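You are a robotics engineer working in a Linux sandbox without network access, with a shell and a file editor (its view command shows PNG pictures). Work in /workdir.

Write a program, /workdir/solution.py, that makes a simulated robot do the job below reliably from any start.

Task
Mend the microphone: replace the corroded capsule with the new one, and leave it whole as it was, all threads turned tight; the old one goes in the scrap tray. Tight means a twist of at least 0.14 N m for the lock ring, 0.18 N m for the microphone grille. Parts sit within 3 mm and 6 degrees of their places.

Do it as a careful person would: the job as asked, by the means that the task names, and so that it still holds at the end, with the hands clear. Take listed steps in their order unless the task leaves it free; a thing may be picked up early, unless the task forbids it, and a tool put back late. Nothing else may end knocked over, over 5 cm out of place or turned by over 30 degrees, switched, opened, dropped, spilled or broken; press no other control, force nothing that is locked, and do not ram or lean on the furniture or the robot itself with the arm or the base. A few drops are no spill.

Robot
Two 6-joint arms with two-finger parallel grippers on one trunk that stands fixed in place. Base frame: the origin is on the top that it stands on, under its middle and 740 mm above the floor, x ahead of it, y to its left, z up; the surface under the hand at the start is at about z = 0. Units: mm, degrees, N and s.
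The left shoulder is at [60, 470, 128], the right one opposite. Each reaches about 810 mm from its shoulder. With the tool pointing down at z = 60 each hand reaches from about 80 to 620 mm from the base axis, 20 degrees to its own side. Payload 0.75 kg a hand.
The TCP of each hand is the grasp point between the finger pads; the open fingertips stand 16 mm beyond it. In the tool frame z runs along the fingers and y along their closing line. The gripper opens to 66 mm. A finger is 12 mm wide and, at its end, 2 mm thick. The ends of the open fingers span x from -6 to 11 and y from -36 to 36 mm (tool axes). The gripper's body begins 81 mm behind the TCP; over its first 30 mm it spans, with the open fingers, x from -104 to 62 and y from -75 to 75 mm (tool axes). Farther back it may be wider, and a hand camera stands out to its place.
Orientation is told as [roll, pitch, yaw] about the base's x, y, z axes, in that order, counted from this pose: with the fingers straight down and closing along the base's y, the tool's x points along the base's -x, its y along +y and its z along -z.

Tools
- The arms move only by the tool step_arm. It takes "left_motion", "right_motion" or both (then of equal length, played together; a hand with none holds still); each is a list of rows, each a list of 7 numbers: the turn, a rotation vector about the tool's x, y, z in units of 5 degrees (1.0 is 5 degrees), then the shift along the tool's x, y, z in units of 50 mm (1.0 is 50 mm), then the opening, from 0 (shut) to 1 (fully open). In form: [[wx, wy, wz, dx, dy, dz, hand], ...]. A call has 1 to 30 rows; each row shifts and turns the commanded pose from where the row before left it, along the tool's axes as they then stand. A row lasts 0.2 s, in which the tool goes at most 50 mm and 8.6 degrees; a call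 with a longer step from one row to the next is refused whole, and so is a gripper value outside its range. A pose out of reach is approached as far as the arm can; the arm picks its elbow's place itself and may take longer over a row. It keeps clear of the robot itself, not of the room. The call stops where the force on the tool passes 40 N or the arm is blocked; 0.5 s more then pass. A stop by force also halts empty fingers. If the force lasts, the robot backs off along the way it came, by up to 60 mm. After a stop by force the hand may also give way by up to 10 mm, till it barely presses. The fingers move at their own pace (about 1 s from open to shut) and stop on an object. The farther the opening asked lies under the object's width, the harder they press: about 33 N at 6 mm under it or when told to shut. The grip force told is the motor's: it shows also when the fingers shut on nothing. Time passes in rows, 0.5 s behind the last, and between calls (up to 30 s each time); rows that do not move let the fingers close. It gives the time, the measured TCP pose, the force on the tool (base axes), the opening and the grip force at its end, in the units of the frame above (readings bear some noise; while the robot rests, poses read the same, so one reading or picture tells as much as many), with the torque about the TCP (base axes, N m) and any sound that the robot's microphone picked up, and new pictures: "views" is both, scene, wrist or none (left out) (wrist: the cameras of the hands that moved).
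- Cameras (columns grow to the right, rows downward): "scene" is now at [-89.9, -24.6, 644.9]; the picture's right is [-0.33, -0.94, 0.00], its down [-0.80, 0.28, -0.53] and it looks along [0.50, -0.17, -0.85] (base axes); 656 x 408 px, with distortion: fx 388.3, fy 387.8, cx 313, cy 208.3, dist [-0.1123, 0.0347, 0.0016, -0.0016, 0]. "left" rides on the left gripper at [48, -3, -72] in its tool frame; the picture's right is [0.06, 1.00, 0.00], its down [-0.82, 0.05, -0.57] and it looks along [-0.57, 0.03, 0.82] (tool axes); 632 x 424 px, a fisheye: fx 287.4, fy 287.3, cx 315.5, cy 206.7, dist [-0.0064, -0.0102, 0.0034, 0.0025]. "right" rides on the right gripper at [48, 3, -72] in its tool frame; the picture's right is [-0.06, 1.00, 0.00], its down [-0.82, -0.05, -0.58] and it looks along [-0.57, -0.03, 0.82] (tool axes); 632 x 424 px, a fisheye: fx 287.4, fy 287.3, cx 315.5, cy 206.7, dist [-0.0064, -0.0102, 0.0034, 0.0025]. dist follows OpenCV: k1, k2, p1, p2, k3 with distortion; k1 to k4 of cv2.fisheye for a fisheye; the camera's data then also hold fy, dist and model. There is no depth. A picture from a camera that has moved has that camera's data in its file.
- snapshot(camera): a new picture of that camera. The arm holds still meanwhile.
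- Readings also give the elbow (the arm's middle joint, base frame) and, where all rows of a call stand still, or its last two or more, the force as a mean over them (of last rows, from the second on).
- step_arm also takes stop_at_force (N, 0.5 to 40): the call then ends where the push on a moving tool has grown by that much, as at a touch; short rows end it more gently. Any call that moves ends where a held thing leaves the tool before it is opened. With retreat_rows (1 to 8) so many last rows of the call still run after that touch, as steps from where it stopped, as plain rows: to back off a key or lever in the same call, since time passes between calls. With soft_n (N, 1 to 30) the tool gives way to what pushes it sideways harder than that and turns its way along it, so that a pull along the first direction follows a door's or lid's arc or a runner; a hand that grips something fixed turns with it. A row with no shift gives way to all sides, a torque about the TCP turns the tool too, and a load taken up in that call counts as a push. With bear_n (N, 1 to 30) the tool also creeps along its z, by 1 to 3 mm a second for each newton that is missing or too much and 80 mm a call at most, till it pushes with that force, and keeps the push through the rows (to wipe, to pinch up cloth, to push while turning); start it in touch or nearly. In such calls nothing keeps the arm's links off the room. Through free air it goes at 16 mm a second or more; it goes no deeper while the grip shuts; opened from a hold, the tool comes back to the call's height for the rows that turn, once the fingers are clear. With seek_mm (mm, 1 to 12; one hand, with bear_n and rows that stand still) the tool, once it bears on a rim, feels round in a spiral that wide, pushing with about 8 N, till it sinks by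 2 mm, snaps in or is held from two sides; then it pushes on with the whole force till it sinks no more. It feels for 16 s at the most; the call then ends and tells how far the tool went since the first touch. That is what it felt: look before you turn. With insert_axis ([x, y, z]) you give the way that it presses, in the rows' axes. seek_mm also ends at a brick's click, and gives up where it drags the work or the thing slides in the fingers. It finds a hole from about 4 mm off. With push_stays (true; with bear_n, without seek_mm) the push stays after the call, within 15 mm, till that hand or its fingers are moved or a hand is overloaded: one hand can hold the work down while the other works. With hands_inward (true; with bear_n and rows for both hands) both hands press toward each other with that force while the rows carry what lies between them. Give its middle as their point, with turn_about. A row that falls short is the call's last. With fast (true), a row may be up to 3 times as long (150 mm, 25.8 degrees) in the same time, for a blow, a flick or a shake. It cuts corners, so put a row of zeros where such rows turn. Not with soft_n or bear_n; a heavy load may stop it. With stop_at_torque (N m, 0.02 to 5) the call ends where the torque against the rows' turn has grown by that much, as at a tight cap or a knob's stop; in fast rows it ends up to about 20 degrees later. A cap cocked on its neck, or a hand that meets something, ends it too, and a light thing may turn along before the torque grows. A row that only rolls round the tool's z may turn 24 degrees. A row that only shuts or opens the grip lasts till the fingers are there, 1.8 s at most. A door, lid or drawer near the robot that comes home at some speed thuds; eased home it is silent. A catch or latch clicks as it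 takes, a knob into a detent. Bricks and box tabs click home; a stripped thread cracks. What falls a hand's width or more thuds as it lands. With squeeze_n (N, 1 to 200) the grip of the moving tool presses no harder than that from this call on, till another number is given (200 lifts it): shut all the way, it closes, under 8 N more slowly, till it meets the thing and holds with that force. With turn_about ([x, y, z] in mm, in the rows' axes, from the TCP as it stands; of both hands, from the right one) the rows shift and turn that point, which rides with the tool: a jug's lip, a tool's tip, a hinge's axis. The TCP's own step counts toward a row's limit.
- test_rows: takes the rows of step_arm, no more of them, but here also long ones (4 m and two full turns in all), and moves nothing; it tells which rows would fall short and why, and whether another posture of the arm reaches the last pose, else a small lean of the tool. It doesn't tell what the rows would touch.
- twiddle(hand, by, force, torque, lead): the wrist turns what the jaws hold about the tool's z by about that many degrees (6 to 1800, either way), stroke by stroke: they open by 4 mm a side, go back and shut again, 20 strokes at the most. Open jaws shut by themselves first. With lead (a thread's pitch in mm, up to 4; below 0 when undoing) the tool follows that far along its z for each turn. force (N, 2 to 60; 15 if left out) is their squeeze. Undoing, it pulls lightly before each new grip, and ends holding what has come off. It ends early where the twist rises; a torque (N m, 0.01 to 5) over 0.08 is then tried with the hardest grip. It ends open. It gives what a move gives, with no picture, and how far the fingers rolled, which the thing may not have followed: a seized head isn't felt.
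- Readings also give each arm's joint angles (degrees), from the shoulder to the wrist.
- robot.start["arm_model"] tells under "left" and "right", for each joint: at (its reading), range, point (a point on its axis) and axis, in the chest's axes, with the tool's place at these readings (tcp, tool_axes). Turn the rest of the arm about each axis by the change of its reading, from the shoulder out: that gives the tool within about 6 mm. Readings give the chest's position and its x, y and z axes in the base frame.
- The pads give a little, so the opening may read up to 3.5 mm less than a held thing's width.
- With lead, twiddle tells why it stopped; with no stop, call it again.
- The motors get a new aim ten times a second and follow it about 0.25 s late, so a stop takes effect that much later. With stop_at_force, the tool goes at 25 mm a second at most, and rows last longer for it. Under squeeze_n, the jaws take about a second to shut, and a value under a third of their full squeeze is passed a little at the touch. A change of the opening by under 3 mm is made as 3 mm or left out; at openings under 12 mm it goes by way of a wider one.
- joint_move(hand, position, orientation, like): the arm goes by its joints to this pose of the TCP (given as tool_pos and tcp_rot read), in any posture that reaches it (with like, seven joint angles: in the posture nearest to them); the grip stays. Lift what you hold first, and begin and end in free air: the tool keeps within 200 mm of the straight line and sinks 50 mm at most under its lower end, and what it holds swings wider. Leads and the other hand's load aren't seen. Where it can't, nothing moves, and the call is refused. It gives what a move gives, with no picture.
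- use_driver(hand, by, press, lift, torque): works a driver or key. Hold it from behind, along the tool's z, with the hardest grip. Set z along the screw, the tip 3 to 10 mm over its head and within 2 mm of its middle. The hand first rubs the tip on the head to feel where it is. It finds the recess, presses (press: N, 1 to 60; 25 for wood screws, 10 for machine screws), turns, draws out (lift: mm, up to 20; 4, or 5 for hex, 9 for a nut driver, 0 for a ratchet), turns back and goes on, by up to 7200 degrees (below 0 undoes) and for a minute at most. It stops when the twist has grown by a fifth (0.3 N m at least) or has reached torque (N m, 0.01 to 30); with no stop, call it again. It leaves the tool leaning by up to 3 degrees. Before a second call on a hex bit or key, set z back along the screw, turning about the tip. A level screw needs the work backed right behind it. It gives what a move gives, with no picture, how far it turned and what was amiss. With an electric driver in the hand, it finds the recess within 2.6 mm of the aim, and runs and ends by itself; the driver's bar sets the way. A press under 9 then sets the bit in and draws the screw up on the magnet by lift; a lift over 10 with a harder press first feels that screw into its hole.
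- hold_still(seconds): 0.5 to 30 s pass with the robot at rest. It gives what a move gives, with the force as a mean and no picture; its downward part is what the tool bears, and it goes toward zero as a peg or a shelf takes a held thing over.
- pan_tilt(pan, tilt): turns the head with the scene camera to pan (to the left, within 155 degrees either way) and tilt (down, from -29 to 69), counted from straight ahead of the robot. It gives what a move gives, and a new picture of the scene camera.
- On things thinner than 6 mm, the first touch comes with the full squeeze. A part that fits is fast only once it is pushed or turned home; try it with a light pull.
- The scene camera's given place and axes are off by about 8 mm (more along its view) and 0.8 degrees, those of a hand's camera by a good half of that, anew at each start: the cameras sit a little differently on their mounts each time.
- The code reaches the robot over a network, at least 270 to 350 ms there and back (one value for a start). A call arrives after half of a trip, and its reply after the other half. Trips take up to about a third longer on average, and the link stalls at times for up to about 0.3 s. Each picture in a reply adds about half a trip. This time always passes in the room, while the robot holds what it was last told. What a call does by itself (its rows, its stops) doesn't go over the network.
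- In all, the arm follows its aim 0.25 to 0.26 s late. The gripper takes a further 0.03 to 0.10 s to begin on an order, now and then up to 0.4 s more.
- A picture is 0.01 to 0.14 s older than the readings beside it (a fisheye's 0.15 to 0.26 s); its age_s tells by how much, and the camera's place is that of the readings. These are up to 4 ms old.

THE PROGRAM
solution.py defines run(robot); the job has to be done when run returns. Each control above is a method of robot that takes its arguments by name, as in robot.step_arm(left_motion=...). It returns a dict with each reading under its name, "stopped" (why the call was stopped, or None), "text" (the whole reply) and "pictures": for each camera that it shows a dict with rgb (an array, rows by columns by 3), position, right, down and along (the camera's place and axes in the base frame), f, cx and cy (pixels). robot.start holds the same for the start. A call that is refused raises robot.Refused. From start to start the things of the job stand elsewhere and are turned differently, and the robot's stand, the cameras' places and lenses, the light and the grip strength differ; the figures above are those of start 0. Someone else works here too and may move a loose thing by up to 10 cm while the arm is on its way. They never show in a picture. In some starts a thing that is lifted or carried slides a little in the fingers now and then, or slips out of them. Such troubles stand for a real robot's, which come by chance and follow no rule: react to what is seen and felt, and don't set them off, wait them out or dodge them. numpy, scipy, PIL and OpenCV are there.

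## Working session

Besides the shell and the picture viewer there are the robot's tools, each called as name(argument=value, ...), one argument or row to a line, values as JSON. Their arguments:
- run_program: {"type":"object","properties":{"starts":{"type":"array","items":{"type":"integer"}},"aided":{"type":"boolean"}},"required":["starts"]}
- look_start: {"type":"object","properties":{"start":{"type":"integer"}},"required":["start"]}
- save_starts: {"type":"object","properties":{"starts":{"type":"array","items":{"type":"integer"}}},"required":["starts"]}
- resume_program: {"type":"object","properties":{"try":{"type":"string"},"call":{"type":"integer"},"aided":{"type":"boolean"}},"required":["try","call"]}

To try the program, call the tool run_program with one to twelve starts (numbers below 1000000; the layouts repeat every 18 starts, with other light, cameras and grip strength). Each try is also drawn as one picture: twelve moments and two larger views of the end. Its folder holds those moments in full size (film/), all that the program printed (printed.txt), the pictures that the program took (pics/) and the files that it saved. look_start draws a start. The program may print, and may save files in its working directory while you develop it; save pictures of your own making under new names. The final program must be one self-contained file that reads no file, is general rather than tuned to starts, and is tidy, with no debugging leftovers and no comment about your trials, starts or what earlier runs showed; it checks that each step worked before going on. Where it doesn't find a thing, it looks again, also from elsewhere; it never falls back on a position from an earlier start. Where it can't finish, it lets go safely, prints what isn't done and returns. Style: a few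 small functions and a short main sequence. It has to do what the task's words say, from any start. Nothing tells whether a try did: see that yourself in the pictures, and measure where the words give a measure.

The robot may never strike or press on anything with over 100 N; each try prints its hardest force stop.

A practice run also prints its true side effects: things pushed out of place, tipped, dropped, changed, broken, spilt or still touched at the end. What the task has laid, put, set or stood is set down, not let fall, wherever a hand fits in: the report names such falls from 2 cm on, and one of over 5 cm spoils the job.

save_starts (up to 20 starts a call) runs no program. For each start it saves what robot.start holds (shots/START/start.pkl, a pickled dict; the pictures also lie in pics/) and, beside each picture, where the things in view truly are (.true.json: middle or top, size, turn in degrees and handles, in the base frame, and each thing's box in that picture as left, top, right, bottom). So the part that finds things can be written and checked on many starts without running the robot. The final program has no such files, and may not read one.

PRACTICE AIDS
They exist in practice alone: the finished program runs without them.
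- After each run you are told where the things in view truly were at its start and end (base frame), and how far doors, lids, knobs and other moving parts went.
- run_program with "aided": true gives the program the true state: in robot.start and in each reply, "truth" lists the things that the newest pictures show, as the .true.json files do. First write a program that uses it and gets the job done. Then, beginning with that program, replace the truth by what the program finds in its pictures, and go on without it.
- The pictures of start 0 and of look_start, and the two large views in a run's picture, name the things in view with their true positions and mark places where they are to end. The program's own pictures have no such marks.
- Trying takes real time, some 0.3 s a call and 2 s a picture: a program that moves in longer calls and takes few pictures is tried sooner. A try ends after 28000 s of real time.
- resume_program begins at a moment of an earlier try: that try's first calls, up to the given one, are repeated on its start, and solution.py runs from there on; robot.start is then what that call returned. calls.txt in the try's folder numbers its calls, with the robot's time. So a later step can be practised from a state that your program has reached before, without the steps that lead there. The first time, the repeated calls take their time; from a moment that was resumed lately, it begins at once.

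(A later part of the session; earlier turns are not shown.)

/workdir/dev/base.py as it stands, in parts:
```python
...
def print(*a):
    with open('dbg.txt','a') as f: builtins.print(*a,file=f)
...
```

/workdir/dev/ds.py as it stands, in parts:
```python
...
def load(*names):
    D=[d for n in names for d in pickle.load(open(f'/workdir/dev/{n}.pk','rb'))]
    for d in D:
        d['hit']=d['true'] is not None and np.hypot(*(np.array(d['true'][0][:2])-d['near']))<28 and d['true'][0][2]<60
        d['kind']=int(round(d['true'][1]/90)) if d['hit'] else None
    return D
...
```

run_program(
  starts=[5000,5001,5002,5003,5004,5005,5006,5007,5008,5009,5010,5011],
)

```text
start 5000: the program ran to its end; ended at 865 s after 474 calls; force stops 0; side effects: none; picture: runs/064_start5000/film.png
truly, at the start (base frame, mm): desk microphone middle [188.0, -26.0, 60.0], turned -63.0 degrees; new capsule middle [225.0, 170.0, 29.0], turned -90.0 degrees; microphone grille middle [188.0, -26.0, 134.0], turned -63.0 degrees; scrap tray top [212.0, -186.0, 4.0], turned -94.0 degrees; microphone board middle [285.0, 220.0, 11.0], turned -90.0 degrees; scrap tray middle [212.0, -186.0, 15.0], turned -94.0 degrees; microphone leaflet middle [559.0, -6.0, 133.0], turned -85.0 degrees; blue plug middle [449.0, 296.0, 15.0], turned 49.0 degrees; blue plug middle [487.0, 296.0, 15.0], turned 42.0 degrees; red plug middle [521.0, 296.0, 15.0], turned 42.0 degrees; teal t-shirt middle [522.0, -352.0, 44.0], its own corners (two of the hem, then the upper outer ends) [[428.0, -360.0, 4.0], [532.0, -334.0, 2.0], [441.0, -481.0, 12.0], [453.0, -293.0, 1.0]], the middle of its top edge [632.0, -384.0, 4.0], 12% lying open; red plug middle [559.0, 296.0, 15.0], turned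 76.0 degrees; blue patch lead middle [468.0, 393.0, 11.0]; orange plug middle [593.0, 296.0, 15.0], turned 54.0 degrees; short lead board middle [540.0, 360.0, 5.0], turned -90.0 degrees; red patch lead middle [540.0, 392.0, 11.0]
truly, at the end (base frame, mm): desk microphone middle [188.0, -26.0, 60.0], turned -62.0 degrees; microphone grille middle [188.0, -26.0, 134.0], turned -23.0 degrees; corroded capsule middle [219.0, -182.0, 22.0], turned -71.0 degrees; scrap tray top [212.0, -186.0, 4.0], turned -94.0 degrees; microphone board middle [284.0, 222.0, 11.0], turned -91.0 degrees; scrap tray middle [212.0, -186.0, 15.0], turned -94.0 degrees; blue plug middle [449.0, 296.0, 15.0], turned 49.0 degrees; blue patch lead middle [468.0, 393.0, 11.0]; blue plug middle [487.0, 296.0, 15.0], turned 42.0 degrees; teal t-shirt middle [522.0, -352.0, 44.0], its own corners (two of the hem, then the upper outer ends) [[428.0, -360.0, 4.0], [532.0, -334.0, 2.0], [441.0, -481.0, 12.0], [453.0, -293.0, 1.0]], the middle of its top edge [632.0, -384.0, 4.0], 12% lying open; red plug middle [521.0, 296.0, 15.0], turned 42.0 degrees; red patch lead middle [540.0, 392.0, 11.0]; short lead board middle [540.0, 360.0, 5.0], turned -90.0 degrees; red plug middle [559.0, 296.0, 15.0], turned 76.0 degrees; orange plug middle [593.0, 296.0, 15.0], turned 54.0 degrees
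Setback: the fingers missed the lock ring
The lock ring takes a twist of 0.41 N m.
The grille takes a twist of 0.40 N m.
Done: the new capsule is in, both threads are tight and the old capsule is in the scrap tray.

start 5001: the program ran to its end; ended at 778 s after 440 calls; force stops 0; side effects: none; picture: runs/064_start5001/film.png
truly, at the start (base frame, mm): desk microphone middle [197.0, -15.0, 60.0], turned -115.0 degrees; new capsule middle [159.0, 154.0, 18.0], turned 122.0 degrees; microphone grille middle [197.0, -15.0, 134.0], turned -115.0 degrees; scrap tray top [278.0, -184.0, 4.0], turned -95.0 degrees; microphone board middle [285.0, 220.0, 11.0], turned -90.0 degrees; scrap tray middle [278.0, -184.0, 15.0], turned -95.0 degrees; microphone leaflet middle [553.0, -11.0, 133.0], turned -88.0 degrees; blue plug middle [449.0, 296.0, 15.0], turned 49.0 degrees; blue plug middle [487.0, 296.0, 15.0], turned 42.0 degrees; red plug middle [521.0, 296.0, 15.0], turned 42.0 degrees; red plug middle [559.0, 296.0, 15.0], turned 76.0 degrees; blue patch lead middle [468.0, 393.0, 11.0]; orange plug middle [593.0, 296.0, 15.0], turned 54.0 degrees; short lead board middle [540.0, 360.0, 5.0], turned -90.0 degrees; red patch lead middle [540.0, 392.0, 11.0]; orange plug middle [631.0, 296.0, 15.0], turned 153.0 degrees
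truly, at the end (base frame, mm): desk microphone middle [197.0, -15.0, 60.0], turned -116.0 degrees; microphone grille middle [197.0, -15.0, 134.0], turned -83.0 degrees; corroded capsule middle [285.0, -178.0, 22.0], turned -135.0 degrees; scrap tray top [278.0, -184.0, 4.0], turned -95.0 degrees; microphone board middle [285.0, 220.0, 11.0], turned -90.0 degrees; scrap tray middle [278.0, -184.0, 15.0], turned -95.0 degrees; blue plug middle [449.0, 296.0, 15.0], turned 49.0 degrees; blue patch lead middle [468.0, 393.0, 11.0]; blue plug middle [487.0, 296.0, 15.0], turned 42.0 degrees; teal t-shirt middle [522.0, -352.0, 44.0], its own corners (two of the hem, then the upper outer ends) [[428.0, -360.0, 4.0], [532.0, -334.0, 2.0], [441.0, -481.0, 12.0], [453.0, -293.0, 1.0]], the middle of its top edge [632.0, -384.0, 4.0], 12% lying open; red plug middle [521.0, 296.0, 15.0], turned 42.0 degrees; red patch lead middle [540.0, 392.0, 11.0]; short lead board middle [540.0, 360.0, 5.0], turned -90.0 degrees; red plug middle [559.0, 296.0, 15.0], turned 76.0 degrees; orange plug middle [593.0, 296.0, 15.0], turned 54.0 degrees
The lock ring takes a twist of 0.49 N m.
The grille takes a twist of 0.50 N m.
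Done: the new capsule is in, both threads are tight and the old capsule is in the scrap tray.

start 5002: the program ran to its end; ended at 764 s after 438 calls; force stops 0; side effects: none; picture: runs/064_start5002/film.png
truly, at the start (base frame, mm): desk microphone middle [247.0, 35.0, 60.0], turned -56.0 degrees; new capsule middle [102.0, 155.0, 18.0], turned 80.0 degrees; microphone grille middle [247.0, 35.0, 134.0], turned -56.0 degrees; scrap tray top [228.0, -154.0, 4.0], turned -88.0 degrees; scrap tray middle [228.0, -154.0, 15.0], turned -88.0 degrees; microphone leaflet middle [473.0, 37.0, 133.0], turned -86.0 degrees; microphone board middle [235.0, 270.0, 11.0], turned -90.0 degrees; blue plug middle [399.0, 346.0, 15.0], turned 49.0 degrees; blue plug middle [437.0, 346.0, 15.0], turned 42.0 degrees; red plug middle [471.0, 346.0, 15.0], turned 42.0 degrees; red plug middle [509.0, 346.0, 15.0], turned 76.0 degrees; teal t-shirt middle [472.0, -302.0, 44.0], its own corners (two of the hem, then the upper outer ends) [[378.0, -310.0, 4.0], [482.0, -284.0, 2.0], [391.0, -431.0, 12.0], [403.0, -243.0, 1.0]], the middle of its top edge [582.0, -334.0, 4.0], 12% lying open; blue patch lead middle [418.0, 443.0, 11.0]; orange plug middle [543.0, 346.0, 15.0], turned 54.0 degrees; short lead board middle [490.0, 410.0, 5.0], turned -90.0 degrees; orange plug middle [581.0, 346.0, 15.0], turned 153.0 degrees
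truly, at the end (base frame, mm): desk microphone middle [247.0, 35.0, 60.0], turned -56.0 degrees; microphone grille middle [247.0, 35.0, 134.0], turned -11.0 degrees; corroded capsule middle [226.0, -150.0, 22.0], turned -66.0 degrees; scrap tray top [228.0, -154.0, 4.0], turned -88.0 degrees; microphone board middle [235.0, 270.0, 11.0], turned -90.0 degrees; blue plug middle [399.0, 346.0, 15.0], turned 49.0 degrees; scrap tray middle [228.0, -154.0, 15.0], turned -88.0 degrees; blue plug middle [437.0, 346.0, 15.0], turned 42.0 degrees; teal t-shirt middle [472.0, -302.0, 44.0], its own corners (two of the hem, then the upper outer ends) [[378.0, -310.0, 4.0], [482.0, -284.0, 2.0], [391.0, -431.0, 12.0], [403.0, -243.0, 1.0]], the middle of its top edge [582.0, -334.0, 4.0], 12% lying open; blue patch lead middle [418.0, 443.0, 11.0]; red plug middle [471.0, 346.0, 15.0], turned 42.0 degrees; red plug middle [509.0, 346.0, 15.0], turned 76.0 degrees; short lead board middle [490.0, 410.0, 5.0], turned -90.0 degrees; red patch lead middle [490.0, 442.0, 11.0]; orange plug middle [543.0, 346.0, 15.0], turned 54.0 degrees; microphone leaflet middle [473.0, 37.0, 133.0], turned -86.0 degrees
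The lock ring takes a twist of 0.43 N m.
The grille takes a twist of 0.53 N m.
Done: the new capsule is in, both threads are tight and the old capsule is in the scrap tray.

start 5003: the program ran to its end; ended at 814 s after 454 calls; force stops 0; side effects: none; picture: runs/064_start5003/film.png
truly, at the start (base frame, mm): desk microphone middle [198.0, -3.0, 60.0], turned -107.0 degrees; new capsule middle [176.0, 147.0, 27.0], turned 169.0 degrees; microphone grille middle [198.0, -3.0, 134.0], turned -107.0 degrees; scrap tray top [223.0, -185.0, 4.0], turned -90.0 degrees; scrap tray middle [223.0, -185.0, 15.0], turned -90.0 degrees; microphone board middle [280.0, 224.0, 11.0], turned -88.0 degrees; microphone leaflet middle [533.0, -8.0, 133.0], turned -91.0 degrees; blue plug middle [449.0, 296.0, 15.0], turned 49.0 degrees; blue plug middle [487.0, 296.0, 15.0], turned 42.0 degrees; red plug middle [521.0, 296.0, 15.0], turned 42.0 degrees; teal t-shirt middle [522.0, -352.0, 44.0], its own corners (two of the hem, then the upper outer ends) [[428.0, -360.0, 4.0], [532.0, -334.0, 2.0], [441.0, -481.0, 12.0], [453.0, -293.0, 1.0]], the middle of its top edge [632.0, -384.0, 4.0], 12% lying open; red plug middle [559.0, 296.0, 15.0], turned 76.0 degrees; blue patch lead middle [468.0, 393.0, 11.0]; orange plug middle [593.0, 296.0, 15.0], turned 54.0 degrees; short lead board middle [540.0, 360.0, 5.0], turned -90.0 degrees; red patch lead middle [540.0, 392.0, 11.0]
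truly, at the end (base frame, mm): desk microphone middle [199.0, -5.0, 60.0], turned -110.0 degrees; microphone grille middle [199.0, -5.0, 134.0], turned -97.0 degrees; corroded capsule middle [227.0, -179.0, 22.0], turned -117.0 degrees; scrap tray top [223.0, -185.0, 4.0], turned -90.0 degrees; microphone board middle [280.0, 224.0, 11.0], turned -88.0 degrees; scrap tray middle [223.0, -185.0, 15.0], turned -90.0 degrees; blue plug middle [449.0, 296.0, 15.0], turned 49.0 degrees; blue patch lead middle [468.0, 393.0, 11.0]; blue plug middle [487.0, 296.0, 15.0], turned 42.0 degrees; teal t-shirt middle [522.0, -352.0, 44.0], its own corners (two of the hem, then the upper outer ends) [[428.0, -360.0, 4.0], [532.0, -334.0, 2.0], [441.0, -481.0, 12.0], [453.0, -293.0, 1.0]], the middle of its top edge [632.0, -384.0, 4.0], 12% lying open; red plug middle [521.0, 296.0, 15.0], turned 42.0 degrees; red patch lead middle [540.0, 392.0, 11.0]; short lead board middle [540.0, 360.0, 5.0], turned -90.0 degrees; red plug middle [559.0, 296.0, 15.0], turned 76.0 degrees; orange plug middle [593.0, 296.0, 15.0], turned 54.0 degrees
The lock ring takes a twist of 0.45 N m.
The grille takes a twist of 0.39 N m.
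Done: the new capsule is in, both threads are tight and the old capsule is in the scrap tray.

start 5004: the program ran to its end; ended at 873 s after 481 calls; force stops 0; side effects: none; picture: runs/064_start5004/film.png
truly, at the start (base frame, mm): desk microphone middle [275.0, -6.0, 60.0], turned -74.0 degrees; new capsule middle [91.0, 113.0, 18.0], turned -179.0 degrees; microphone grille middle [275.0, -6.0, 134.0], turned -74.0 degrees; scrap tray top [227.0, -196.0, 4.0], turned -104.0 degrees; microphone leaflet middle [497.0, -13.0, 133.0], turned -95.0 degrees; scrap tray middle [227.0, -196.0, 15.0], turned -104.0 degrees; microphone board middle [235.0, 220.0, 11.0], turned -90.0 degrees; blue plug middle [399.0, 296.0, 15.0], turned 49.0 degrees; blue plug middle [437.0, 296.0, 15.0], turned 42.0 degrees; red plug middle [471.0, 296.0, 15.0], turned 42.0 degrees; teal t-shirt middle [472.0, -352.0, 44.0], its own corners (two of the hem, then the upper outer ends) [[378.0, -360.0, 4.0], [482.0, -334.0, 2.0], [391.0, -481.0, 12.0], [403.0, -293.0, 1.0]], the middle of its top edge [582.0, -384.0, 4.0], 12% lying open; red plug middle [509.0, 296.0, 15.0], turned 76.0 degrees; orange plug middle [543.0, 296.0, 15.0], turned 54.0 degrees; blue patch lead middle [418.0, 393.0, 11.0]; short lead board middle [490.0, 360.0, 5.0], turned -90.0 degrees; orange plug middle [581.0, 296.0, 15.0], turned 153.0 degrees
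truly, at the end (base frame, mm): desk microphone middle [274.0, -6.0, 60.0], turned -74.0 degrees; microphone grille middle [274.0, -6.0, 134.0], turned -48.0 degrees; corroded capsule middle [227.0, -193.0, 22.0], turned -83.0 degrees; scrap tray top [227.0, -196.0, 4.0], turned -104.0 degrees; microphone board middle [235.0, 220.0, 11.0], turned -90.0 degrees; scrap tray middle [227.0, -196.0, 15.0], turned -104.0 degrees; blue plug middle [399.0, 296.0, 15.0], turned 49.0 degrees; blue patch lead middle [418.0, 393.0, 11.0]; blue plug middle [437.0, 296.0, 15.0], turned 42.0 degrees; teal t-shirt middle [472.0, -353.0, 44.0], its own corners (two of the hem, then the upper outer ends) [[378.0, -360.0, 4.0], [482.0, -334.0, 2.0], [391.0, -481.0, 12.0], [403.0, -293.0, 1.0]], the middle of its top edge [582.0, -384.0, 4.0], 12% lying open; red plug middle [471.0, 296.0, 15.0], turned 42.0 degrees; red patch lead middle [490.0, 392.0, 11.0]; short lead board middle [490.0, 360.0, 5.0], turned -90.0 degrees; red plug middle [509.0, 296.0, 15.0], turned 76.0 degrees; orange plug middle [543.0, 296.0, 15.0], turned 54.0 degrees; orange patch lead middle [562.0, 393.0, 11.0]
Setback: the fingers missed the lock ring
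The lock ring takes a twist of 0.43 N m.
The grille takes a twist of 0.47 N m.
Done: the new capsule is in, both threads are tight and the old capsule is in the scrap tray.

start 5005: the program ran to its end; ended at 945 s after 523 calls; force stops 0; side effects: none; picture: runs/064_start5005/film.png
truly, at the start (base frame, mm): desk microphone middle [215.0, 49.0, 60.0], turned -121.0 degrees; new capsule middle [139.0, 216.0, 18.0], turned 160.0 degrees; microphone grille middle [215.0, 49.0, 134.0], turned -121.0 degrees; scrap tray top [245.0, -137.0, 4.0], turned -85.0 degrees; microphone board middle [285.0, 270.0, 11.0], turned -90.0 degrees; blue plug middle [449.0, 346.0, 15.0], turned 49.0 degrees; blue plug middle [487.0, 346.0, 15.0], turned 42.0 degrees; microphone leaflet middle [571.0, 39.0, 133.0], turned -97.0 degrees; red plug middle [521.0, 346.0, 15.0], turned 42.0 degrees; teal t-shirt middle [522.0, -302.0, 44.0], its own corners (two of the hem, then the upper outer ends) [[428.0, -310.0, 4.0], [532.0, -283.0, 2.0], [441.0, -431.0, 12.0], [453.0, -243.0, 1.0]], the middle of its top edge [632.0, -334.0, 4.0], 12% lying open; red plug middle [559.0, 346.0, 15.0], turned 76.0 degrees; blue patch lead middle [468.0, 443.0, 11.0]; short lead board middle [540.0, 410.0, 5.0], turned -90.0 degrees; orange plug middle [593.0, 346.0, 15.0], turned 54.0 degrees; scrap tray middle [245.0, -137.0, 15.0], turned -85.0 degrees; red patch lead middle [540.0, 442.0, 11.0]
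truly, at the end (base frame, mm): desk microphone middle [216.0, 50.0, 60.0], turned -121.0 degrees; microphone grille middle [216.0, 50.0, 134.0], turned -73.0 degrees; corroded capsule middle [251.0, -135.0, 22.0], turned -131.0 degrees; scrap tray top [245.0, -137.0, 4.0], turned -85.0 degrees; microphone board middle [285.0, 270.0, 11.0], turned -90.0 degrees; scrap tray middle [245.0, -137.0, 15.0], turned -85.0 degrees; blue plug middle [449.0, 346.0, 15.0], turned 49.0 degrees; blue plug middle [487.0, 346.0, 15.0], turned 42.0 degrees; blue patch lead middle [468.0, 443.0, 11.0]; teal t-shirt middle [522.0, -302.0, 44.0], its own corners (two of the hem, then the upper outer ends) [[428.0, -310.0, 4.0], [532.0, -283.0, 2.0], [441.0, -431.0, 12.0], [453.0, -243.0, 1.0]], the middle of its top edge [632.0, -334.0, 4.0], 12% lying open; red plug middle [521.0, 346.0, 15.0], turned 42.0 degrees; short lead board middle [540.0, 410.0, 5.0], turned -90.0 degrees; red plug middle [559.0, 346.0, 15.0], turned 76.0 degrees; red patch lead middle [540.0, 442.0, 11.0]; orange plug middle [593.0, 346.0, 15.0], turned 54.0 degrees
Setback: the new capsule isn't where it was
The lock ring takes a twist of 0.43 N m.
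The grille takes a twist of 0.49 N m.
Done: the new capsule is in, both threads are tight and the old capsule is in the scrap tray.

start 5006: the program ran to its end; ended at 798 s after 449 calls; force stops 0; side effects: none; picture: runs/064_start5006/film.png
truly, at the start (base frame, mm): desk microphone middle [176.0, 15.0, 60.0], turned -108.0 degrees; new capsule middle [225.0, 170.0, 29.0], turned -90.0 degrees; microphone grille middle [176.0, 15.0, 134.0], turned -108.0 degrees; scrap tray top [229.0, -184.0, 4.0], turned -71.0 degrees; scrap tray middle [229.0, -184.0, 15.0], turned -71.0 degrees; microphone board middle [285.0, 220.0, 11.0], turned -90.0 degrees; blue plug middle [449.0, 296.0, 15.0], turned 49.0 degrees; microphone leaflet middle [571.0, -28.0, 133.0], turned -95.0 degrees; blue plug middle [487.0, 296.0, 15.0], turned 42.0 degrees; red plug middle [521.0, 296.0, 15.0], turned 42.0 degrees; red plug middle [559.0, 296.0, 15.0], turned 76.0 degrees; blue patch lead middle [468.0, 393.0, 11.0]; orange plug middle [593.0, 296.0, 15.0], turned 54.0 degrees; short lead board middle [540.0, 360.0, 5.0], turned -90.0 degrees; teal t-shirt middle [522.0, -352.0, 44.0], its own corners (two of the hem, then the upper outer ends) [[428.0, -360.0, 4.0], [532.0, -334.0, 2.0], [441.0, -481.0, 12.0], [453.0, -293.0, 1.0]], the middle of its top edge [632.0, -384.0, 4.0], 12% lying open; red patch lead middle [540.0, 392.0, 11.0]
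truly, at the end (base frame, mm): desk microphone middle [175.0, 16.0, 60.0], turned -108.0 degrees; microphone grille middle [175.0, 16.0, 134.0], turned -82.0 degrees; corroded capsule middle [228.0, -183.0, 22.0], turned -127.0 degrees; scrap tray top [229.0, -184.0, 4.0], turned -71.0 degrees; microphone board middle [283.0, 222.0, 11.0], turned -91.0 degrees; scrap tray middle [229.0, -184.0, 15.0], turned -71.0 degrees; blue plug middle [449.0, 296.0, 15.0], turned 49.0 degrees; blue patch lead middle [468.0, 393.0, 11.0]; blue plug middle [487.0, 296.0, 15.0], turned 42.0 degrees; teal t-shirt middle [522.0, -352.0, 44.0], its own corners (two of the hem, then the upper outer ends) [[428.0, -360.0, 4.0], [532.0, -334.0, 2.0], [441.0, -481.0, 12.0], [453.0, -293.0, 1.0]], the middle of its top edge [632.0, -384.0, 4.0], 12% lying open; red plug middle [521.0, 296.0, 15.0], turned 42.0 degrees; red patch lead middle [540.0, 392.0, 11.0]; short lead board middle [540.0, 360.0, 5.0], turned -90.0 degrees; red plug middle [559.0, 296.0, 15.0], turned 76.0 degrees; orange plug middle [593.0, 296.0, 15.0], turned 54.0 degrees
The lock ring takes a twist of 0.38 N m.
The grille takes a twist of 0.47 N m.
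Done: the new capsule is in, both threads are tight and the old capsule is in the scrap tray.

start 5007: the program ran to its end; ended at 856 s after 494 calls; force stops 0; side effects: none; picture: runs/064_start5007/film.png
truly, at the start (base frame, mm): desk microphone middle [151.0, 39.0, 60.0], turned -67.0 degrees; new capsule middle [90.0, 269.0, 13.0], turned 51.0 degrees; microphone grille middle [151.0, 39.0, 134.0], turned -67.0 degrees; scrap tray top [178.0, -137.0, 4.0], turned -123.0 degrees; microphone board middle [235.0, 270.0, 11.0], turned -90.0 degrees; microphone leaflet middle [493.0, 40.0, 133.0], turned -81.0 degrees; blue plug middle [399.0, 346.0, 15.0], turned 49.0 degrees; blue plug middle [437.0, 346.0, 15.0], turned 42.0 degrees; red plug middle [471.0, 346.0, 15.0], turned 42.0 degrees; teal t-shirt middle [472.0, -302.0, 44.0], its own corners (two of the hem, then the upper outer ends) [[378.0, -310.0, 4.0], [482.0, -283.0, 2.0], [391.0, -431.0, 12.0], [403.0, -243.0, 1.0]], the middle of its top edge [582.0, -334.0, 4.0], 12% lying open; red plug middle [509.0, 346.0, 15.0], turned 76.0 degrees; blue patch lead middle [418.0, 443.0, 11.0]; orange plug middle [543.0, 346.0, 15.0], turned 54.0 degrees; short lead board middle [490.0, 410.0, 5.0], turned -90.0 degrees; red patch lead middle [490.0, 442.0, 11.0]; orange plug middle [581.0, 346.0, 15.0], turned 153.0 degrees
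truly, at the end (base frame, mm): desk microphone middle [150.0, 38.0, 60.0], turned -67.0 degrees; microphone grille middle [150.0, 38.0, 134.0], turned -7.0 degrees; corroded capsule middle [183.0, -135.0, 22.0], turned -79.0 degrees; scrap tray top [178.0, -137.0, 4.0], turned -123.0 degrees; microphone board middle [235.0, 270.0, 11.0], turned -90.0 degrees; blue plug middle [399.0, 346.0, 15.0], turned 49.0 degrees; blue plug middle [437.0, 346.0, 15.0], turned 42.0 degrees; scrap tray middle [178.0, -137.0, 15.0], turned -123.0 degrees; blue patch lead middle [418.0, 443.0, 11.0]; teal t-shirt middle [472.0, -302.0, 44.0], its own corners (two of the hem, then the upper outer ends) [[378.0, -310.0, 4.0], [482.0, -283.0, 2.0], [391.0, -431.0, 12.0], [403.0, -243.0, 1.0]], the middle of its top edge [582.0, -334.0, 4.0], 12% lying open; red plug middle [471.0, 346.0, 15.0], turned 42.0 degrees; red plug middle [509.0, 346.0, 15.0], turned 76.0 degrees; short lead board middle [490.0, 410.0, 5.0], turned -90.0 degrees; red patch lead middle [490.0, 442.0, 11.0]; orange plug middle [543.0, 346.0, 15.0], turned 54.0 degrees; orange plug middle [581.0, 346.0, 15.0], turned 153.0 degrees
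The lock ring takes a twist of 0.43 N m.
The grille takes a twist of 0.46 N m.
Done: the new capsule is in, both threads are tight and the old capsule is in the scrap tray.

start 5008: the program ran to its end; ended at 878 s after 487 calls; force stops 0; side effects: none; picture: runs/064_start5008/film.png
truly, at the start (base frame, mm): desk microphone middle [218.0, -63.0, 60.0], turned -99.0 degrees; new capsule middle [123.0, 104.0, 12.0], turned -102.0 degrees; microphone grille middle [218.0, -63.0, 134.0], turned -99.0 degrees; scrap tray top [223.0, -235.0, 4.0], turned -98.0 degrees; microphone board middle [285.0, 170.0, 11.0], turned -90.0 degrees; scrap tray middle [223.0, -235.0, 15.0], turned -98.0 degrees; teal t-shirt middle [522.0, -402.0, 44.0], its own corners (two of the hem, then the upper outer ends) [[428.0, -410.0, 4.0], [532.0, -384.0, 2.0], [441.0, -531.0, 12.0], [453.0, -343.0, 1.0]], the middle of its top edge [632.0, -434.0, 4.0], 12% lying open; microphone leaflet middle [556.0, -69.0, 133.0], turned -80.0 degrees; blue plug middle [449.0, 246.0, 15.0], turned 49.0 degrees; blue plug middle [487.0, 246.0, 15.0], turned 42.0 degrees; red plug middle [521.0, 246.0, 15.0], turned 42.0 degrees; red plug middle [559.0, 246.0, 15.0], turned 76.0 degrees; blue patch lead middle [468.0, 343.0, 11.0]; orange plug middle [593.0, 246.0, 15.0], turned 54.0 degrees; short lead board middle [540.0, 310.0, 5.0], turned -90.0 degrees
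truly, at the end (base frame, mm): desk microphone middle [218.0, -63.0, 60.0], turned -99.0 degrees; microphone grille middle [218.0, -63.0, 134.0], turned -51.0 degrees; corroded capsule middle [230.0, -233.0, 22.0], turned -118.0 degrees; scrap tray top [223.0, -235.0, 4.0], turned -98.0 degrees; scrap tray middle [223.0, -235.0, 15.0], turned -98.0 degrees; microphone board middle [285.0, 170.0, 11.0], turned -90.0 degrees; blue plug middle [449.0, 246.0, 15.0], turned 49.0 degrees; blue patch lead middle [468.0, 343.0, 11.0]; blue plug middle [487.0, 246.0, 15.0], turned 42.0 degrees; teal t-shirt middle [522.0, -402.0, 44.0], its own corners (two of the hem, then the upper outer ends) [[428.0, -410.0, 4.0], [532.0, -384.0, 2.0], [441.0, -531.0, 12.0], [453.0, -343.0, 1.0]], the middle of its top edge [632.0, -434.0, 4.0], 12% lying open; red plug middle [521.0, 246.0, 15.0], turned 42.0 degrees; red patch lead middle [540.0, 342.0, 11.0]; short lead board middle [540.0, 310.0, 5.0], turned -90.0 degrees; red plug middle [559.0, 246.0, 15.0], turned 76.0 degrees; orange plug middle [593.0, 246.0, 15.0], turned 54.0 degrees; microphone leaflet middle [556.0, -69.0, 133.0], turned -80.0 degrees
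The lock ring takes a twist of 0.48 N m.
The grille takes a twist of 0.38 N m.
Done: the new capsule is in, both threads are tight and the old capsule is in the scrap tray.

start 5009: the program ran to its end; ended at 885 s after 480 calls; force stops 0; side effects: none; picture: runs/064_start5009/film.png
truly, at the start (base frame, mm): desk microphone middle [171.0, -5.0, 60.0], turned -60.0 degrees; new capsule middle [135.0, 172.0, 18.0], turned -145.0 degrees; microphone grille middle [171.0, -5.0, 134.0], turned -60.0 degrees; scrap tray top [278.0, -196.0, 4.0], turned -81.0 degrees; scrap tray middle [278.0, -196.0, 15.0], turned -81.0 degrees; microphone leaflet middle [544.0, -5.0, 133.0], turned -90.0 degrees; microphone board middle [285.0, 211.0, 11.0], turned -89.0 degrees; teal t-shirt middle [522.0, -352.0, 44.0], its own corners (two of the hem, then the upper outer ends) [[428.0, -360.0, 4.0], [532.0, -334.0, 2.0], [441.0, -481.0, 12.0], [453.0, -293.0, 1.0]], the middle of its top edge [632.0, -384.0, 4.0], 12% lying open; blue plug middle [449.0, 296.0, 15.0], turned 49.0 degrees; blue plug middle [487.0, 296.0, 15.0], turned 42.0 degrees; red plug middle [521.0, 296.0, 15.0], turned 42.0 degrees; red plug middle [559.0, 296.0, 15.0], turned 76.0 degrees
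truly, at the end (base frame, mm): desk microphone middle [171.0, -5.0, 60.0], turned -60.0 degrees; microphone grille middle [171.0, -5.0, 134.0], turned -44.0 degrees; corroded capsule middle [278.0, -193.0, 22.0], turned -79.0 degrees; scrap tray top [278.0, -196.0, 4.0], turned -81.0 degrees; microphone board middle [285.0, 211.0, 11.0], turned -89.0 degrees; scrap tray middle [278.0, -196.0, 15.0], turned -81.0 degrees; blue plug middle [449.0, 296.0, 15.0], turned 49.0 degrees; blue patch lead middle [468.0, 393.0, 11.0]; blue plug middle [487.0, 296.0, 15.0], turned 42.0 degrees; teal t-shirt middle [522.0, -352.0, 44.0], its own corners (two of the hem, then the upper outer ends) [[428.0, -360.0, 4.0], [532.0, -334.0, 2.0], [441.0, -481.0, 12.0], [453.0, -293.0, 1.0]], the middle of its top edge [632.0, -384.0, 4.0], 12% lying open; red plug middle [521.0, 296.0, 15.0], turned 42.0 degrees; red patch lead middle [540.0, 392.0, 11.0]; short lead board middle [540.0, 360.0, 5.0], turned -90.0 degrees; red plug middle [559.0, 296.0, 15.0], turned 76.0 degrees; orange plug middle [593.0, 296.0, 15.0], turned 54.0 degrees
The lock ring takes a twist of 0.37 N m.
The grille takes a twist of 0.36 N m.
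Done: the new capsule is in, both threads are tight and the old capsule is in the scrap tray.

start 5010: the program ran to its end; ended at 841 s after 499 calls; force stops 0; side effects: none; picture: runs/064_start5010/film.png
truly, at the start (base frame, mm): desk microphone middle [300.0, -15.0, 60.0], turned -76.0 degrees; new capsule middle [109.0, 209.0, 12.0], turned 49.0 degrees; microphone grille middle [300.0, -15.0, 134.0], turned -76.0 degrees; scrap tray top [190.0, -184.0, 4.0], turned -91.0 degrees; scrap tray middle [190.0, -184.0, 15.0], turned -91.0 degrees; microphone board middle [262.0, 203.0, 11.0], turned -97.0 degrees; blue plug middle [449.0, 296.0, 15.0], turned 49.0 degrees; microphone leaflet middle [582.0, -2.0, 133.0], turned -85.0 degrees; blue plug middle [487.0, 296.0, 15.0], turned 42.0 degrees; teal t-shirt middle [522.0, -352.0, 44.0], its own corners (two of the hem, then the upper outer ends) [[428.0, -360.0, 4.0], [532.0, -333.0, 2.0], [441.0, -481.0, 12.0], [453.0, -293.0, 1.0]], the middle of its top edge [632.0, -384.0, 4.0], 12% lying open; red plug middle [521.0, 296.0, 15.0], turned 42.0 degrees
truly, at the end (base frame, mm): desk microphone middle [304.0, -21.0, 60.0], turned -83.0 degrees; microphone grille middle [304.0, -21.0, 134.0], turned -56.0 degrees; corroded capsule middle [190.0, -180.0, 22.0], turned -75.0 degrees; scrap tray top [190.0, -184.0, 4.0], turned -91.0 degrees; microphone board middle [262.0, 203.0, 11.0], turned -97.0 degrees; scrap tray middle [190.0, -184.0, 15.0], turned -91.0 degrees; blue plug middle [449.0, 296.0, 15.0], turned 49.0 degrees; blue patch lead middle [468.0, 393.0, 11.0]; blue plug middle [487.0, 296.0, 15.0], turned 42.0 degrees; teal t-shirt middle [522.0, -352.0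, 44.0], its own corners (two of the hem, then the upper outer ends) [[428.0, -360.0, 4.0], [532.0, -333.0, 2.0], [441.0, -481.0, 12.0], [453.0, -293.0, 1.0]], the middle of its top edge [632.0, -384.0, 4.0], 12% lying open; red plug middle [521.0, 296.0, 15.0], turned 42.0 degrees; red patch lead middle [540.0, 392.0, 11.0]; short lead board middle [540.0, 360.0, 5.0], turned -90.0 degrees; red plug middle [559.0, 296.0, 15.0], turned 76.0 degrees; orange plug middle [593.0, 296.0, 15.0], turned 54.0 degrees
The lock ring takes a twist of 0.55 N m.
The grille takes a twist of 0.37 N m.
Done: the new capsule is in, both threads are tight and the old capsule is in the scrap tray.

start 5011: the program ran to its end; ended at 764 s after 428 calls; force stops 0; side effects: none; picture: runs/064_start5011/film.png
truly, at the start (base frame, mm): desk microphone middle [174.0, 61.0, 60.0], turned -115.0 degrees; new capsule middle [155.0, 221.0, 18.0], turned 115.0 degrees; microphone grille middle [174.0, 61.0, 134.0], turned -115.0 degrees; scrap tray top [197.0, -134.0, 4.0], turned -78.0 degrees; microphone board middle [285.0, 270.0, 11.0], turned -90.0 degrees; blue plug middle [449.0, 346.0, 15.0], turned 49.0 degrees; blue plug middle [487.0, 346.0, 15.0], turned 42.0 degrees; red plug middle [521.0, 346.0, 15.0], turned 42.0 degrees; teal t-shirt middle [522.0, -302.0, 44.0], its own corners (two of the hem, then the upper outer ends) [[428.0, -310.0, 4.0], [532.0, -283.0, 2.0], [441.0, -431.0, 12.0], [453.0, -243.0, 1.0]], the middle of its top edge [632.0, -334.0, 4.0], 12% lying open; blue patch lead middle [468.0, 443.0, 11.0]; red plug middle [559.0, 346.0, 15.0], turned 76.0 degrees; short lead board middle [540.0, 410.0, 5.0], turned -90.0 degrees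; red patch lead middle [540.0, 442.0, 11.0]; orange plug middle [593.0, 346.0, 15.0], turned 54.0 degrees
truly, at the end (base frame, mm): desk microphone middle [174.0, 61.0, 60.0], turned -115.0 degrees; microphone grille middle [174.0, 61.0, 134.0], turned -89.0 degrees; corroded capsule middle [198.0, -134.0, 22.0], turned -125.0 degrees; scrap tray top [197.0, -134.0, 4.0], turned -78.0 degrees; microphone board middle [285.0, 270.0, 11.0], turned -90.0 degrees; scrap tray middle [197.0, -134.0, 15.0], turned -78.0 degrees; blue plug middle [449.0, 346.0, 15.0], turned 49.0 degrees; blue plug middle [487.0, 346.0, 15.0], turned 42.0 degrees; blue patch lead middle [468.0, 443.0, 11.0]; teal t-shirt middle [522.0, -302.0, 44.0], its own corners (two of the hem, then the upper outer ends) [[428.0, -310.0, 4.0], [532.0, -283.0, 2.0], [441.0, -431.0, 12.0], [453.0, -243.0, 1.0]], the middle of its top edge [632.0, -334.0, 4.0], 12% lying open; red plug middle [521.0, 346.0, 15.0], turned 42.0 degrees; short lead board middle [540.0, 410.0, 5.0], turned -90.0 degrees; red plug middle [559.0, 346.0, 15.0], turned 76.0 degrees; red patch lead middle [540.0, 442.0, 11.0]; orange plug middle [593.0, 346.0, 15.0], turned 54.0 degrees
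The lock ring takes a twist of 0.33 N m.
The grille takes a twist of 0.46 N m.
Done: the new capsule is in, both threads are tight and the old capsule is in the scrap tray.
```

```bash
cd /workdir; cp solution.py keep/solution_064.py; rm -rf keep/src_064; cp -r src keep/src_064; ls runs/064_start5000; head -c 600 runs/064_start5000/calls.txt; echo; cat dev/nolog.py; cat src/b_arms.py
```

```text
calls.txt
film
film.png
pics
printed.txt
solution.py
1 3.1 s step_arm
2 4.2 s step_arm
3 7.2 s step_arm
4 8.2 s step_arm
5 13.1 s step_arm
6 14.2 s step_arm
7 16.5 s step_arm
8 17.5 s step_arm
9 20.2 s step_arm
10 21.4 s step_arm
11 23.6 s step_arm
12 24.7 s step_arm
13 27.1 s step_arm
14 28.1 s step_arm
15 30.9 s step_arm
16 32.0 s step_arm
17 34.4 s step_arm
18 35.5 s step_arm
19 38.2 s step_arm
20 60.2 s step_arm
21 61.3 s step_arm
22 62.6 s step_arm
23 63.9 s step_arm
24 65.2 s step_arm
25 66.7 s step_arm
26 67.9 s step_arm
27 68.9 s step_arm
28 71.2 s step_arm
29 72.3 s step_arm
30 73.5 s step_arm
31 75.1 s step_arm
32 76.2 s step_arm
33 78
import sys; sys.path.insert(0,'/workdir/dev')
from offpics import *
import glob
def rebuild(run,startno):
    class Rb: start=pickle.load(open(f'/workdir/shots/{startno}/start.pkl','rb'))
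    link=Link(Rb); arms=[Arm(link,s) for s in ('left','right')]; nom={a.side:a.mount for a in arms}; by={a.side:a for a in arms}
    def get(name):
        side=name.split('_')[1]; v=view_of(by[side],nom[side],f'/workdir/runs/{run}/pics/{name}.png'); v.name=name; return v
    names=[os.path.basename(f)[:-4] for f in sorted(glob.glob(f'/workdir/runs/{run}/pics/*.png'))][3:]
    first=[get(n) for n in names[:18]]
    for a in arms: a.wood=wood_tint([v for v in first if v.arm is a])
    key=f'/workdir/dev/cache_n{run}.pk'
    if not os.path.exists(key):
        calibrate(arms,first); pickle.dump([(a.offsets,a.mount) for a in arms],open(key,'wb'))
    for a,(o,m) in zip(arms,pickle.load(open(key,'rb'))): a.offsets,a.mount=o,m
    for v in first: v.arm.place_camera(v)
    return arms,first,get
# ---------------------------------------------------------------- arms

class Setback(Exception):
    """A step went wrong; it may be tried again after a new look."""


class Arm:
    """One arm. Poses are true ones: the readings corrected by what calibrate() finds."""

    def __init__(self, link, side):
        self.link, self.side, self.sign = link, side, 1 if side == "left" else -1
        start = link.reading
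        model = start["arm_model"][side]
        chest = np.array(start["chest position"])
        self.at = np.array(model["at"])[JOINTS]
        self.limits = np.array(model["range"])[JOINTS]
        self.points = np.array(model["point"])[JOINTS] + chest
        self.hinges = unit(np.array(model["axis"])[JOINTS])
        self.home = np.array(model["tcp"]) + chest, Rotation.from_matrix(np.array(model["tool_axes"]).T).as_matrix()
        self.offsets = np.zeros(6)
        view, (p, axes) = View(start["pictures"][side]), self.read_pose()
        self.mount = axes.T @ (view.place - p), axes.T @ view.axes
        self.aim = p, axes
        self.sag = self.lag = np.zeros(6)
        self.opening = 1.0

    def read(self, name):
        return np.array(self.link.reading[f"{self.side}_{name}"])

    def read_pose(self):
        return self.read("tool_pos"), Rotation.from_euler("xyz", self.read("tcp_rot"), degrees=True).as_matrix() @ pointing(0)

    def forward(self, q, with_slopes=False):
        axes, shift, points, hinges = np.eye(3), np.zeros(3), [], []
        for point, hinge, step in zip(self.points, self.hinges, turn(self.hinges * (q - self.at)[:, None])):
            points.append(axes @ point + shift)
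            hinges.append(axes @ hinge)
            shift, axes = shift + axes @ (point - step @ point), axes @ step
        p, axes = axes @ self.home[0] + shift, axes @ self.home[1]
        if with_slopes:
            return p, axes, np.c_[np.radians(np.cross(hinges, p - np.array(points))), hinges].T
        return p, axes

    def inverse(self, p, axes, q):
        """Joint angles near q for a pose, or None if it is out of reach."""
        for _ in range(60):
            at, facing, slopes = self.forward(q, True)
            miss = np.r_[p - at, turn_of(axes @ facing.T)]
            if abs(miss).max() < 0.01:
                return q
            step = np.linalg.solve(slopes.T @ slopes + 1e-4 * np.eye(6), slopes.T @ miss)
            q = q + step * min(1, 15 / abs(step).max())
        return None

    def joints(self):
        rough = self.read("joint angles")[JOINTS]
        fine = self.inverse(*self.read_pose(), rough)
        return rough if fine is None else fine

    def pose(self):
        return self.forward(self.joints() + self.offsets)

    def place_camera(self, view):
        p, axes = self.forward(view.joints + self.offsets)
        view.place, view.axes = p + axes @ self.mount[0], axes @ self.mount[1]
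        view.tool = p, axes
        return view

    def view(self, reply):
        view = View(reply["pictures"][self.side])
        view.arm, view.joints = self, self.joints()
        return self.place_camera(view)

    def look(self):
        return self.view(self.play([[0.0] * 6 + [self.opening]], views="wrist"))

    def play(self, rows, **options):
        for first in range(0, len(rows), 30):
            reply = self.link.step(**{self.side + "_motion": rows[first:first + 30]}, **options)
            if reply["stopped"]:
                self.aim = self.read_pose()
                break
        self.opening = rows[-1][6]
        return reply

    def solve(self, p, axes, bend=22):
        """Joint angles for a pose, within the joints' ranges and with the elbow up and both it and the wrist bent, or None."""
        bearing = self.bearing(p)
        twist = wrapped(np.degrees(np.arctan2(-axes[0, 1], axes[1, 1])) - bearing)
        q = self.inverse(p, axes, np.array([-self.sign * bearing, 10, 65, 0, 105, self.sign * twist]))
        if q is not None:
            q = wrapped(q - self.offsets)
            if (q > self.limits[:, 0] + [6, 6, bend, 6, 132, 3]).all() and (q < self.limits[:, 1] - 3).all():
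                return q
        return None

    def bearing(self, p):
        """The direction from the shoulder to a point, as a yaw."""
        return np.degrees(np.arctan2(*(p - self.points[0])[1::-1]))

    def twist(self):
        """How far the hand is turned from the middle of its roll, anticlockwise from above."""
        return self.sign * self.joints()[5]

    def down(self, p, twist=None):
        return pointing(self.bearing(p) + (self.twist() if twist is None else twist) + self.sign * self.offsets[5])

    def rows_to(self, goal, pace=40.0):
        """Rows that take the commanded pose along a straight line to the pose of some joint angles."""
        (start, facing), end = self.aim, self.forward(goal)[0]
        now = self.joints()
        count = int(max(np.linalg.norm(end - start) / pace, 1))
        while True:
            lead = turn_of(facing @ self.forward(now)[1].T)
            way = [turn(lead * (1 - t)) @ self.forward(now + t * (goal - now))[1] for t in np.linspace(0, 1, count + 1)]
            turns = np.array([turn_of(a.T @ b) for a, b in zip(way, way[1:])])
            excess = max(np.linalg.norm(turns, axis=1).max() / 8, np.linalg.norm(end - start) / count / pace)
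            if excess <= 1:
                break
            count = int(count * excess) + 1
        self.aim = end, way[-1]
        return [[*(step / 5).tolist(), *(axes.T @ (end - start) / count / 50).tolist(), self.opening] for step, axes in zip(turns, way)]

    def move(self, p, axes, pace=40.0, goal=None):
        """One straight move that allows for the joints' friction and sag; gives how far it fell short."""
        now = self.joints()
        if goal is None:
            goal = self.inverse(p, axes, now + self.offsets)
            if goal is None:
                raise Setback("a place is out of reach")
            goal = goal - self.offsets
        if self.play(self.rows_to(goal + self.sag + PLAY * np.clip((goal - now) / 0.15, -1, 1), pace))["stopped"]:
            raise Setback("a move was stopped: " + self.link.reading["stopped"])
        self.lag = goal - self.joints()
        return self.pose()[0] - p

    def learn_sag(self):
        """Allow for the last move's lag from now on; the roll bears no load, so its lag is an error in the commanded pose."""
        self.sag = np.clip(self.sag + 0.7 * np.r_[self.lag[:5], 0], -3, 3)
        self.aim = self.aim[0], self.aim[1] @ turn([0, 0, 0.7 * self.sign * self.lag[5]])

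    def settle(self, p, axes, within=0.7, tries=6, pace=25.0):
        """Close in on a pose, in free air."""
        for _ in range(tries):
            at, facing = self.pose()
            if max(apart(at, p), abs(at[2] - p[2]) - 1.5, np.linalg.norm(turn_of(facing @ axes.T)) - 0.2) < within:
                return
            self.move(p, axes, pace)
            self.learn_sag()

    def descend(self, p, axes, step=12.0):
        """Go straight down in short steps; False as soon as something holds the hand up."""
        top = self.pose()[0][2]
        for z in np.linspace(top, p[2], int(abs(top - p[2]) / step) + 2)[1:]:
            short = self.move(level(p, z), axes, 8.0)[2]
            if short > 8 or short > 2.5 and self.read("wrist_force")[2] > 9:
                return False
            self.learn_sag()
        return True

    def rise(self, z, step=200.0):
        """Go straight up to a height, or a little toward the shoulder where that is out of reach."""
        p, axes = self.pose()
        if p[2] < z - 3:
            if self.inverse(level(p, z), axes, self.joints() + self.offsets) is None:
                p = p + 40 * unit(level(self.points[0] - p, 0))
            for height in np.linspace(p[2], z, int((z - p[2]) / step) + 2)[1:]:
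                self.move(level(p, height), axes, min(step, 25.0))
                self.learn_sag()

    def travel(self, p, axes):
        """Go to a pose by way of a height that clears everything."""
        over = level(p, max(p[2], SAFE))
        goal = self.solve(over, axes)
        if goal is None:
            raise Setback("a place is out of reach")
        if apart(self.pose()[0], p) > 25 or abs(goal - self.joints()).max() > 30:
            self.rise(SAFE)
            self.move(over, axes, goal=goal)
            self.learn_sag()
        if np.linalg.norm(self.pose()[0] - p) > 6:
            self.move(p, axes, 25.0)
            self.learn_sag()

    def roll(self, angle, rise=0.0, step=22.0, **options):
        """Turn the hand anticlockwise, as seen from above, about its own axis."""
        count = int(abs(angle) / step) + 1
        p, axes = self.aim
        self.aim = p - axes[:, 2] * rise, axes @ turn([0, 0, -angle])
        return self.play([[0.0, 0.0, -angle / count / 5, 0.0, 0.0, -rise / count / 50, self.opening]] * count, **options)

    def grip(self, width, **options):
        self.play([[0.0] * 6 + [float(np.clip(width / 66, 0, 1))]], **options)
        return self.width()

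    def width(self):
        return float(self.read("width"))


class Link:
    """The robot, with its newest readings kept."""

    def __init__(self, robot):
        self.robot, self.reading = robot, robot.start

    def step(self, **arguments):
        """Play rows; one that falls short ends the call just as a stop does."""
        reply = self.robot.step_arm(**arguments)
        self.reading = dict(reply, stopped=reply["stopped"] or "out of reach" * ("out of reach" in reply["text"]))
        return self.reading
```

View /workdir/runs/064_start5000/film.png

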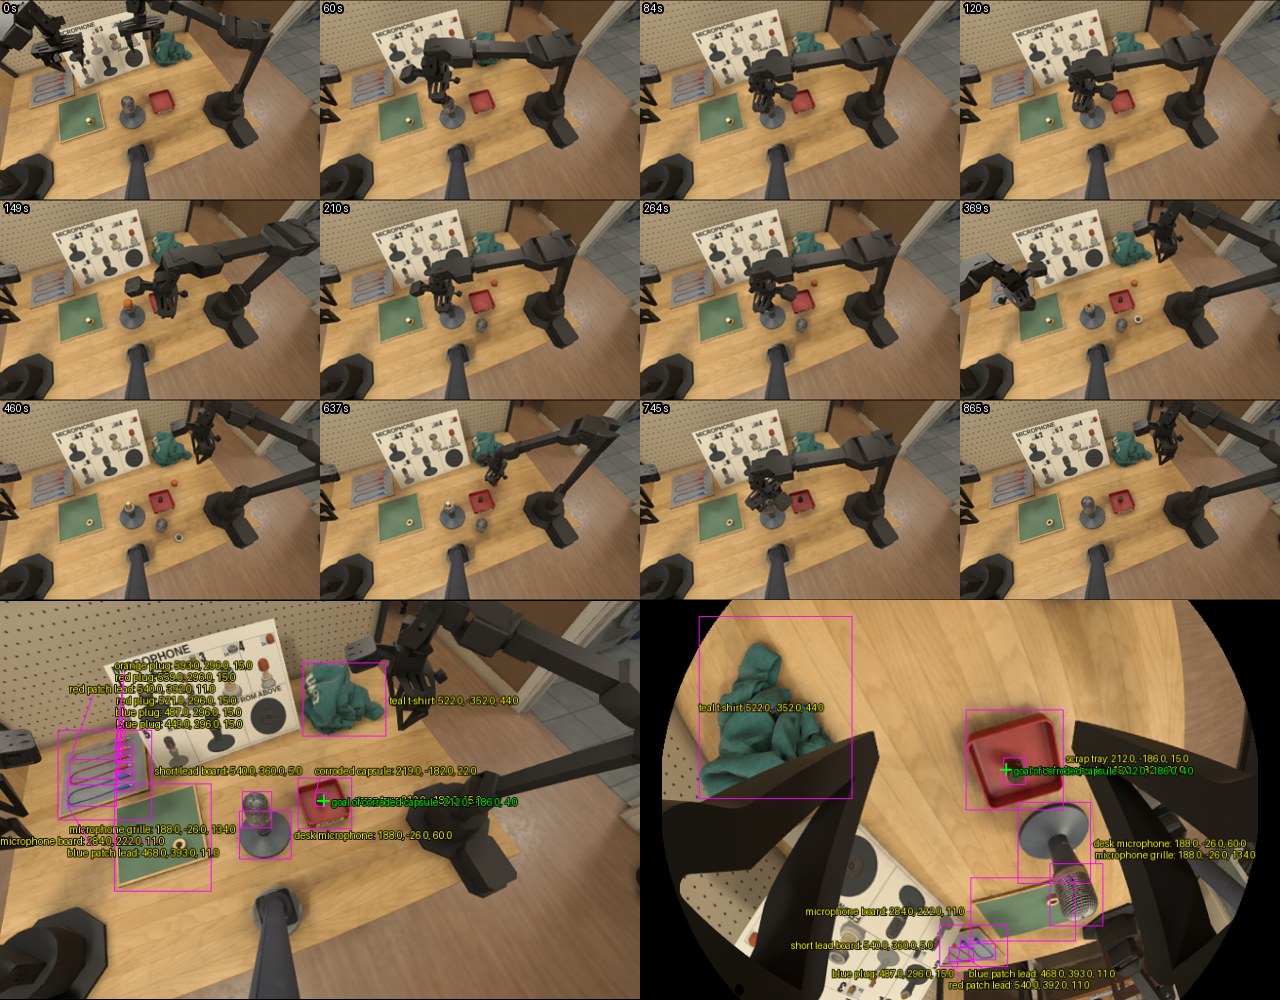

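```bash
cd /workdir; for s in 5000 5004; do ls runs/064_start$s/pics/*.png | xargs -n1 basename | sed 's/.png//;s/_left/l/;s/_right/r/' | tr '\n' ' '; echo; done; cat runs/064_start5000/pics/$(ls runs/064_start5000/pics | grep json | tail -1) | head -c 700; cat dev/sheet.py
```

```text
000l 000r 000_scene 002l 002r 005l 005r 008l 008r 010l 010r 013l 013r 015l 015r 018l 018r 020l 020r 023l 023r 027r 036r 047r 059r 068r 077r 087r 095r 098r 114r 122r 127r 135r 146r 159r 168r 176r 183r 190r 193r 204r 212r 217l 222l 226l 231l 238l 249l 253r 263r 267r 272r 276l 276r 278l 278r 280l 280r 285r 289r 293r 298r 307r 327r 336r 343r 354r 363r 379r 383r 392r 419r 423r 432r 450r 459r 468r 474r 483r 500r 504l 504r 506l 506r 508l 508r 513r 517r 521r 
000l 000r 000_scene 002l 002r 005l 005r 008l 008r 010l 010r 013l 013r 015l 015r 018l 018r 020l 020r 023l 023r 027r 036r 049r 063r 075r 085r 095r 104r 107r 121r 129r 133r 139r 151r 161r 169r 178r 184r 192r 195r 213r 220r 226l 230l 234l 239l 251l 261l 266r 275r 280r 284r 289l 289r 291l 291r 293l 293r 297r 302r 306r 311r 318r 333r 341r 351r 357r 369r 380r 384r 392r 417r 421r 431r 451r 458r 468r 484r 493r 507r 511l 511r 513l 513r 515l 515r 519r 523r 528r 
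{"position": [268.2, -185.9, 191.9], "right": [-0.0445, -0.9987, 0.0221], "down": [-0.8118, 0.049, 0.5819], "along": [-0.5823, 0.0079, -0.813], "f": 287.4, "cx": 315.5, "cy": 206.7, "fy": 287.3, "dist": [-0.0064, -0.0102, 0.0034, 0.0025], "model": "fisheye", "age_s": 0.231}import sys
from PIL import Image, ImageDraw
def sheet(files,out,cols=2,scale=1.0,crop=None):
    ims=[]
    for f in files:
        im=Image.open(f).convert('RGB')
        if crop: im=im.crop(crop)
        im=im.resize((int(im.width*scale),int(im.height*scale)),Image.LANCZOS)
        ImageDraw.Draw(im).text((3,3),'/'.join(f.split('/')[-3:]).replace('/pics',''),fill=(255,255,0))
        ims.append(im)
    w=max(i.width for i in ims);h=max(i.height for i in ims)
    S=Image.new('RGB',(w*cols,h*((len(ims)+cols-1)//cols)))
    for k,i in enumerate(ims): S.paste(i,(w*(k%cols),h*(k//cols)))
    S.save(out)
if __name__=='__main__':
    import argparse
    a=argparse.ArgumentParser();a.add_argument('files',nargs='+');a.add_argument('-c',type=int,default=2);a.add_argument('-s',type=float,default=1);a.add_argument('-o',default='/workdir/pics/s.png');a.add_argument('-k',default=None)
    a=a.parse_args()
    sheet(a.files,a.o,a.c,a.s,tuple(map(int,a.k.split(','))) if a.k else None)
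```

```bash
cd /workdir; P=runs/064_start5000/pics; Q=runs/064_start5004/pics; python dev/sheet.py $P/193_right.png $P/272_right.png $P/285_right.png $P/298_right.png $Q/195_right.png $Q/284_right.png $Q/297_right.png $Q/311_right.png -c 4 -s 0.6 -k 40,0,600,424; python - <<'E'
import json
for P,ns in (('5000',(193,272,285,298)),('5004',(195,284,297,311))):
    for n in ns:
        j=json.load(open(f'/workdir/runs/064_start{P}/pics/{n}_right.json')); print(P,n,j['position'])
E
```

```text
5000 193 [171.7, -68.9, 281.3]
5000 272 [144.1, -212.3, 195.7]
5000 285 [-27.8, -170.2, 196.1]
5000 298 [3.2, -236.3, 152.9]
5004 195 [255.5, -48.8, 282.4]
5004 284 [339.8, -352.9, 193.2]
5004 297 [197.7, -287.8, 194.6]
5004 311 [167.6, -359.4, 154.9]
```

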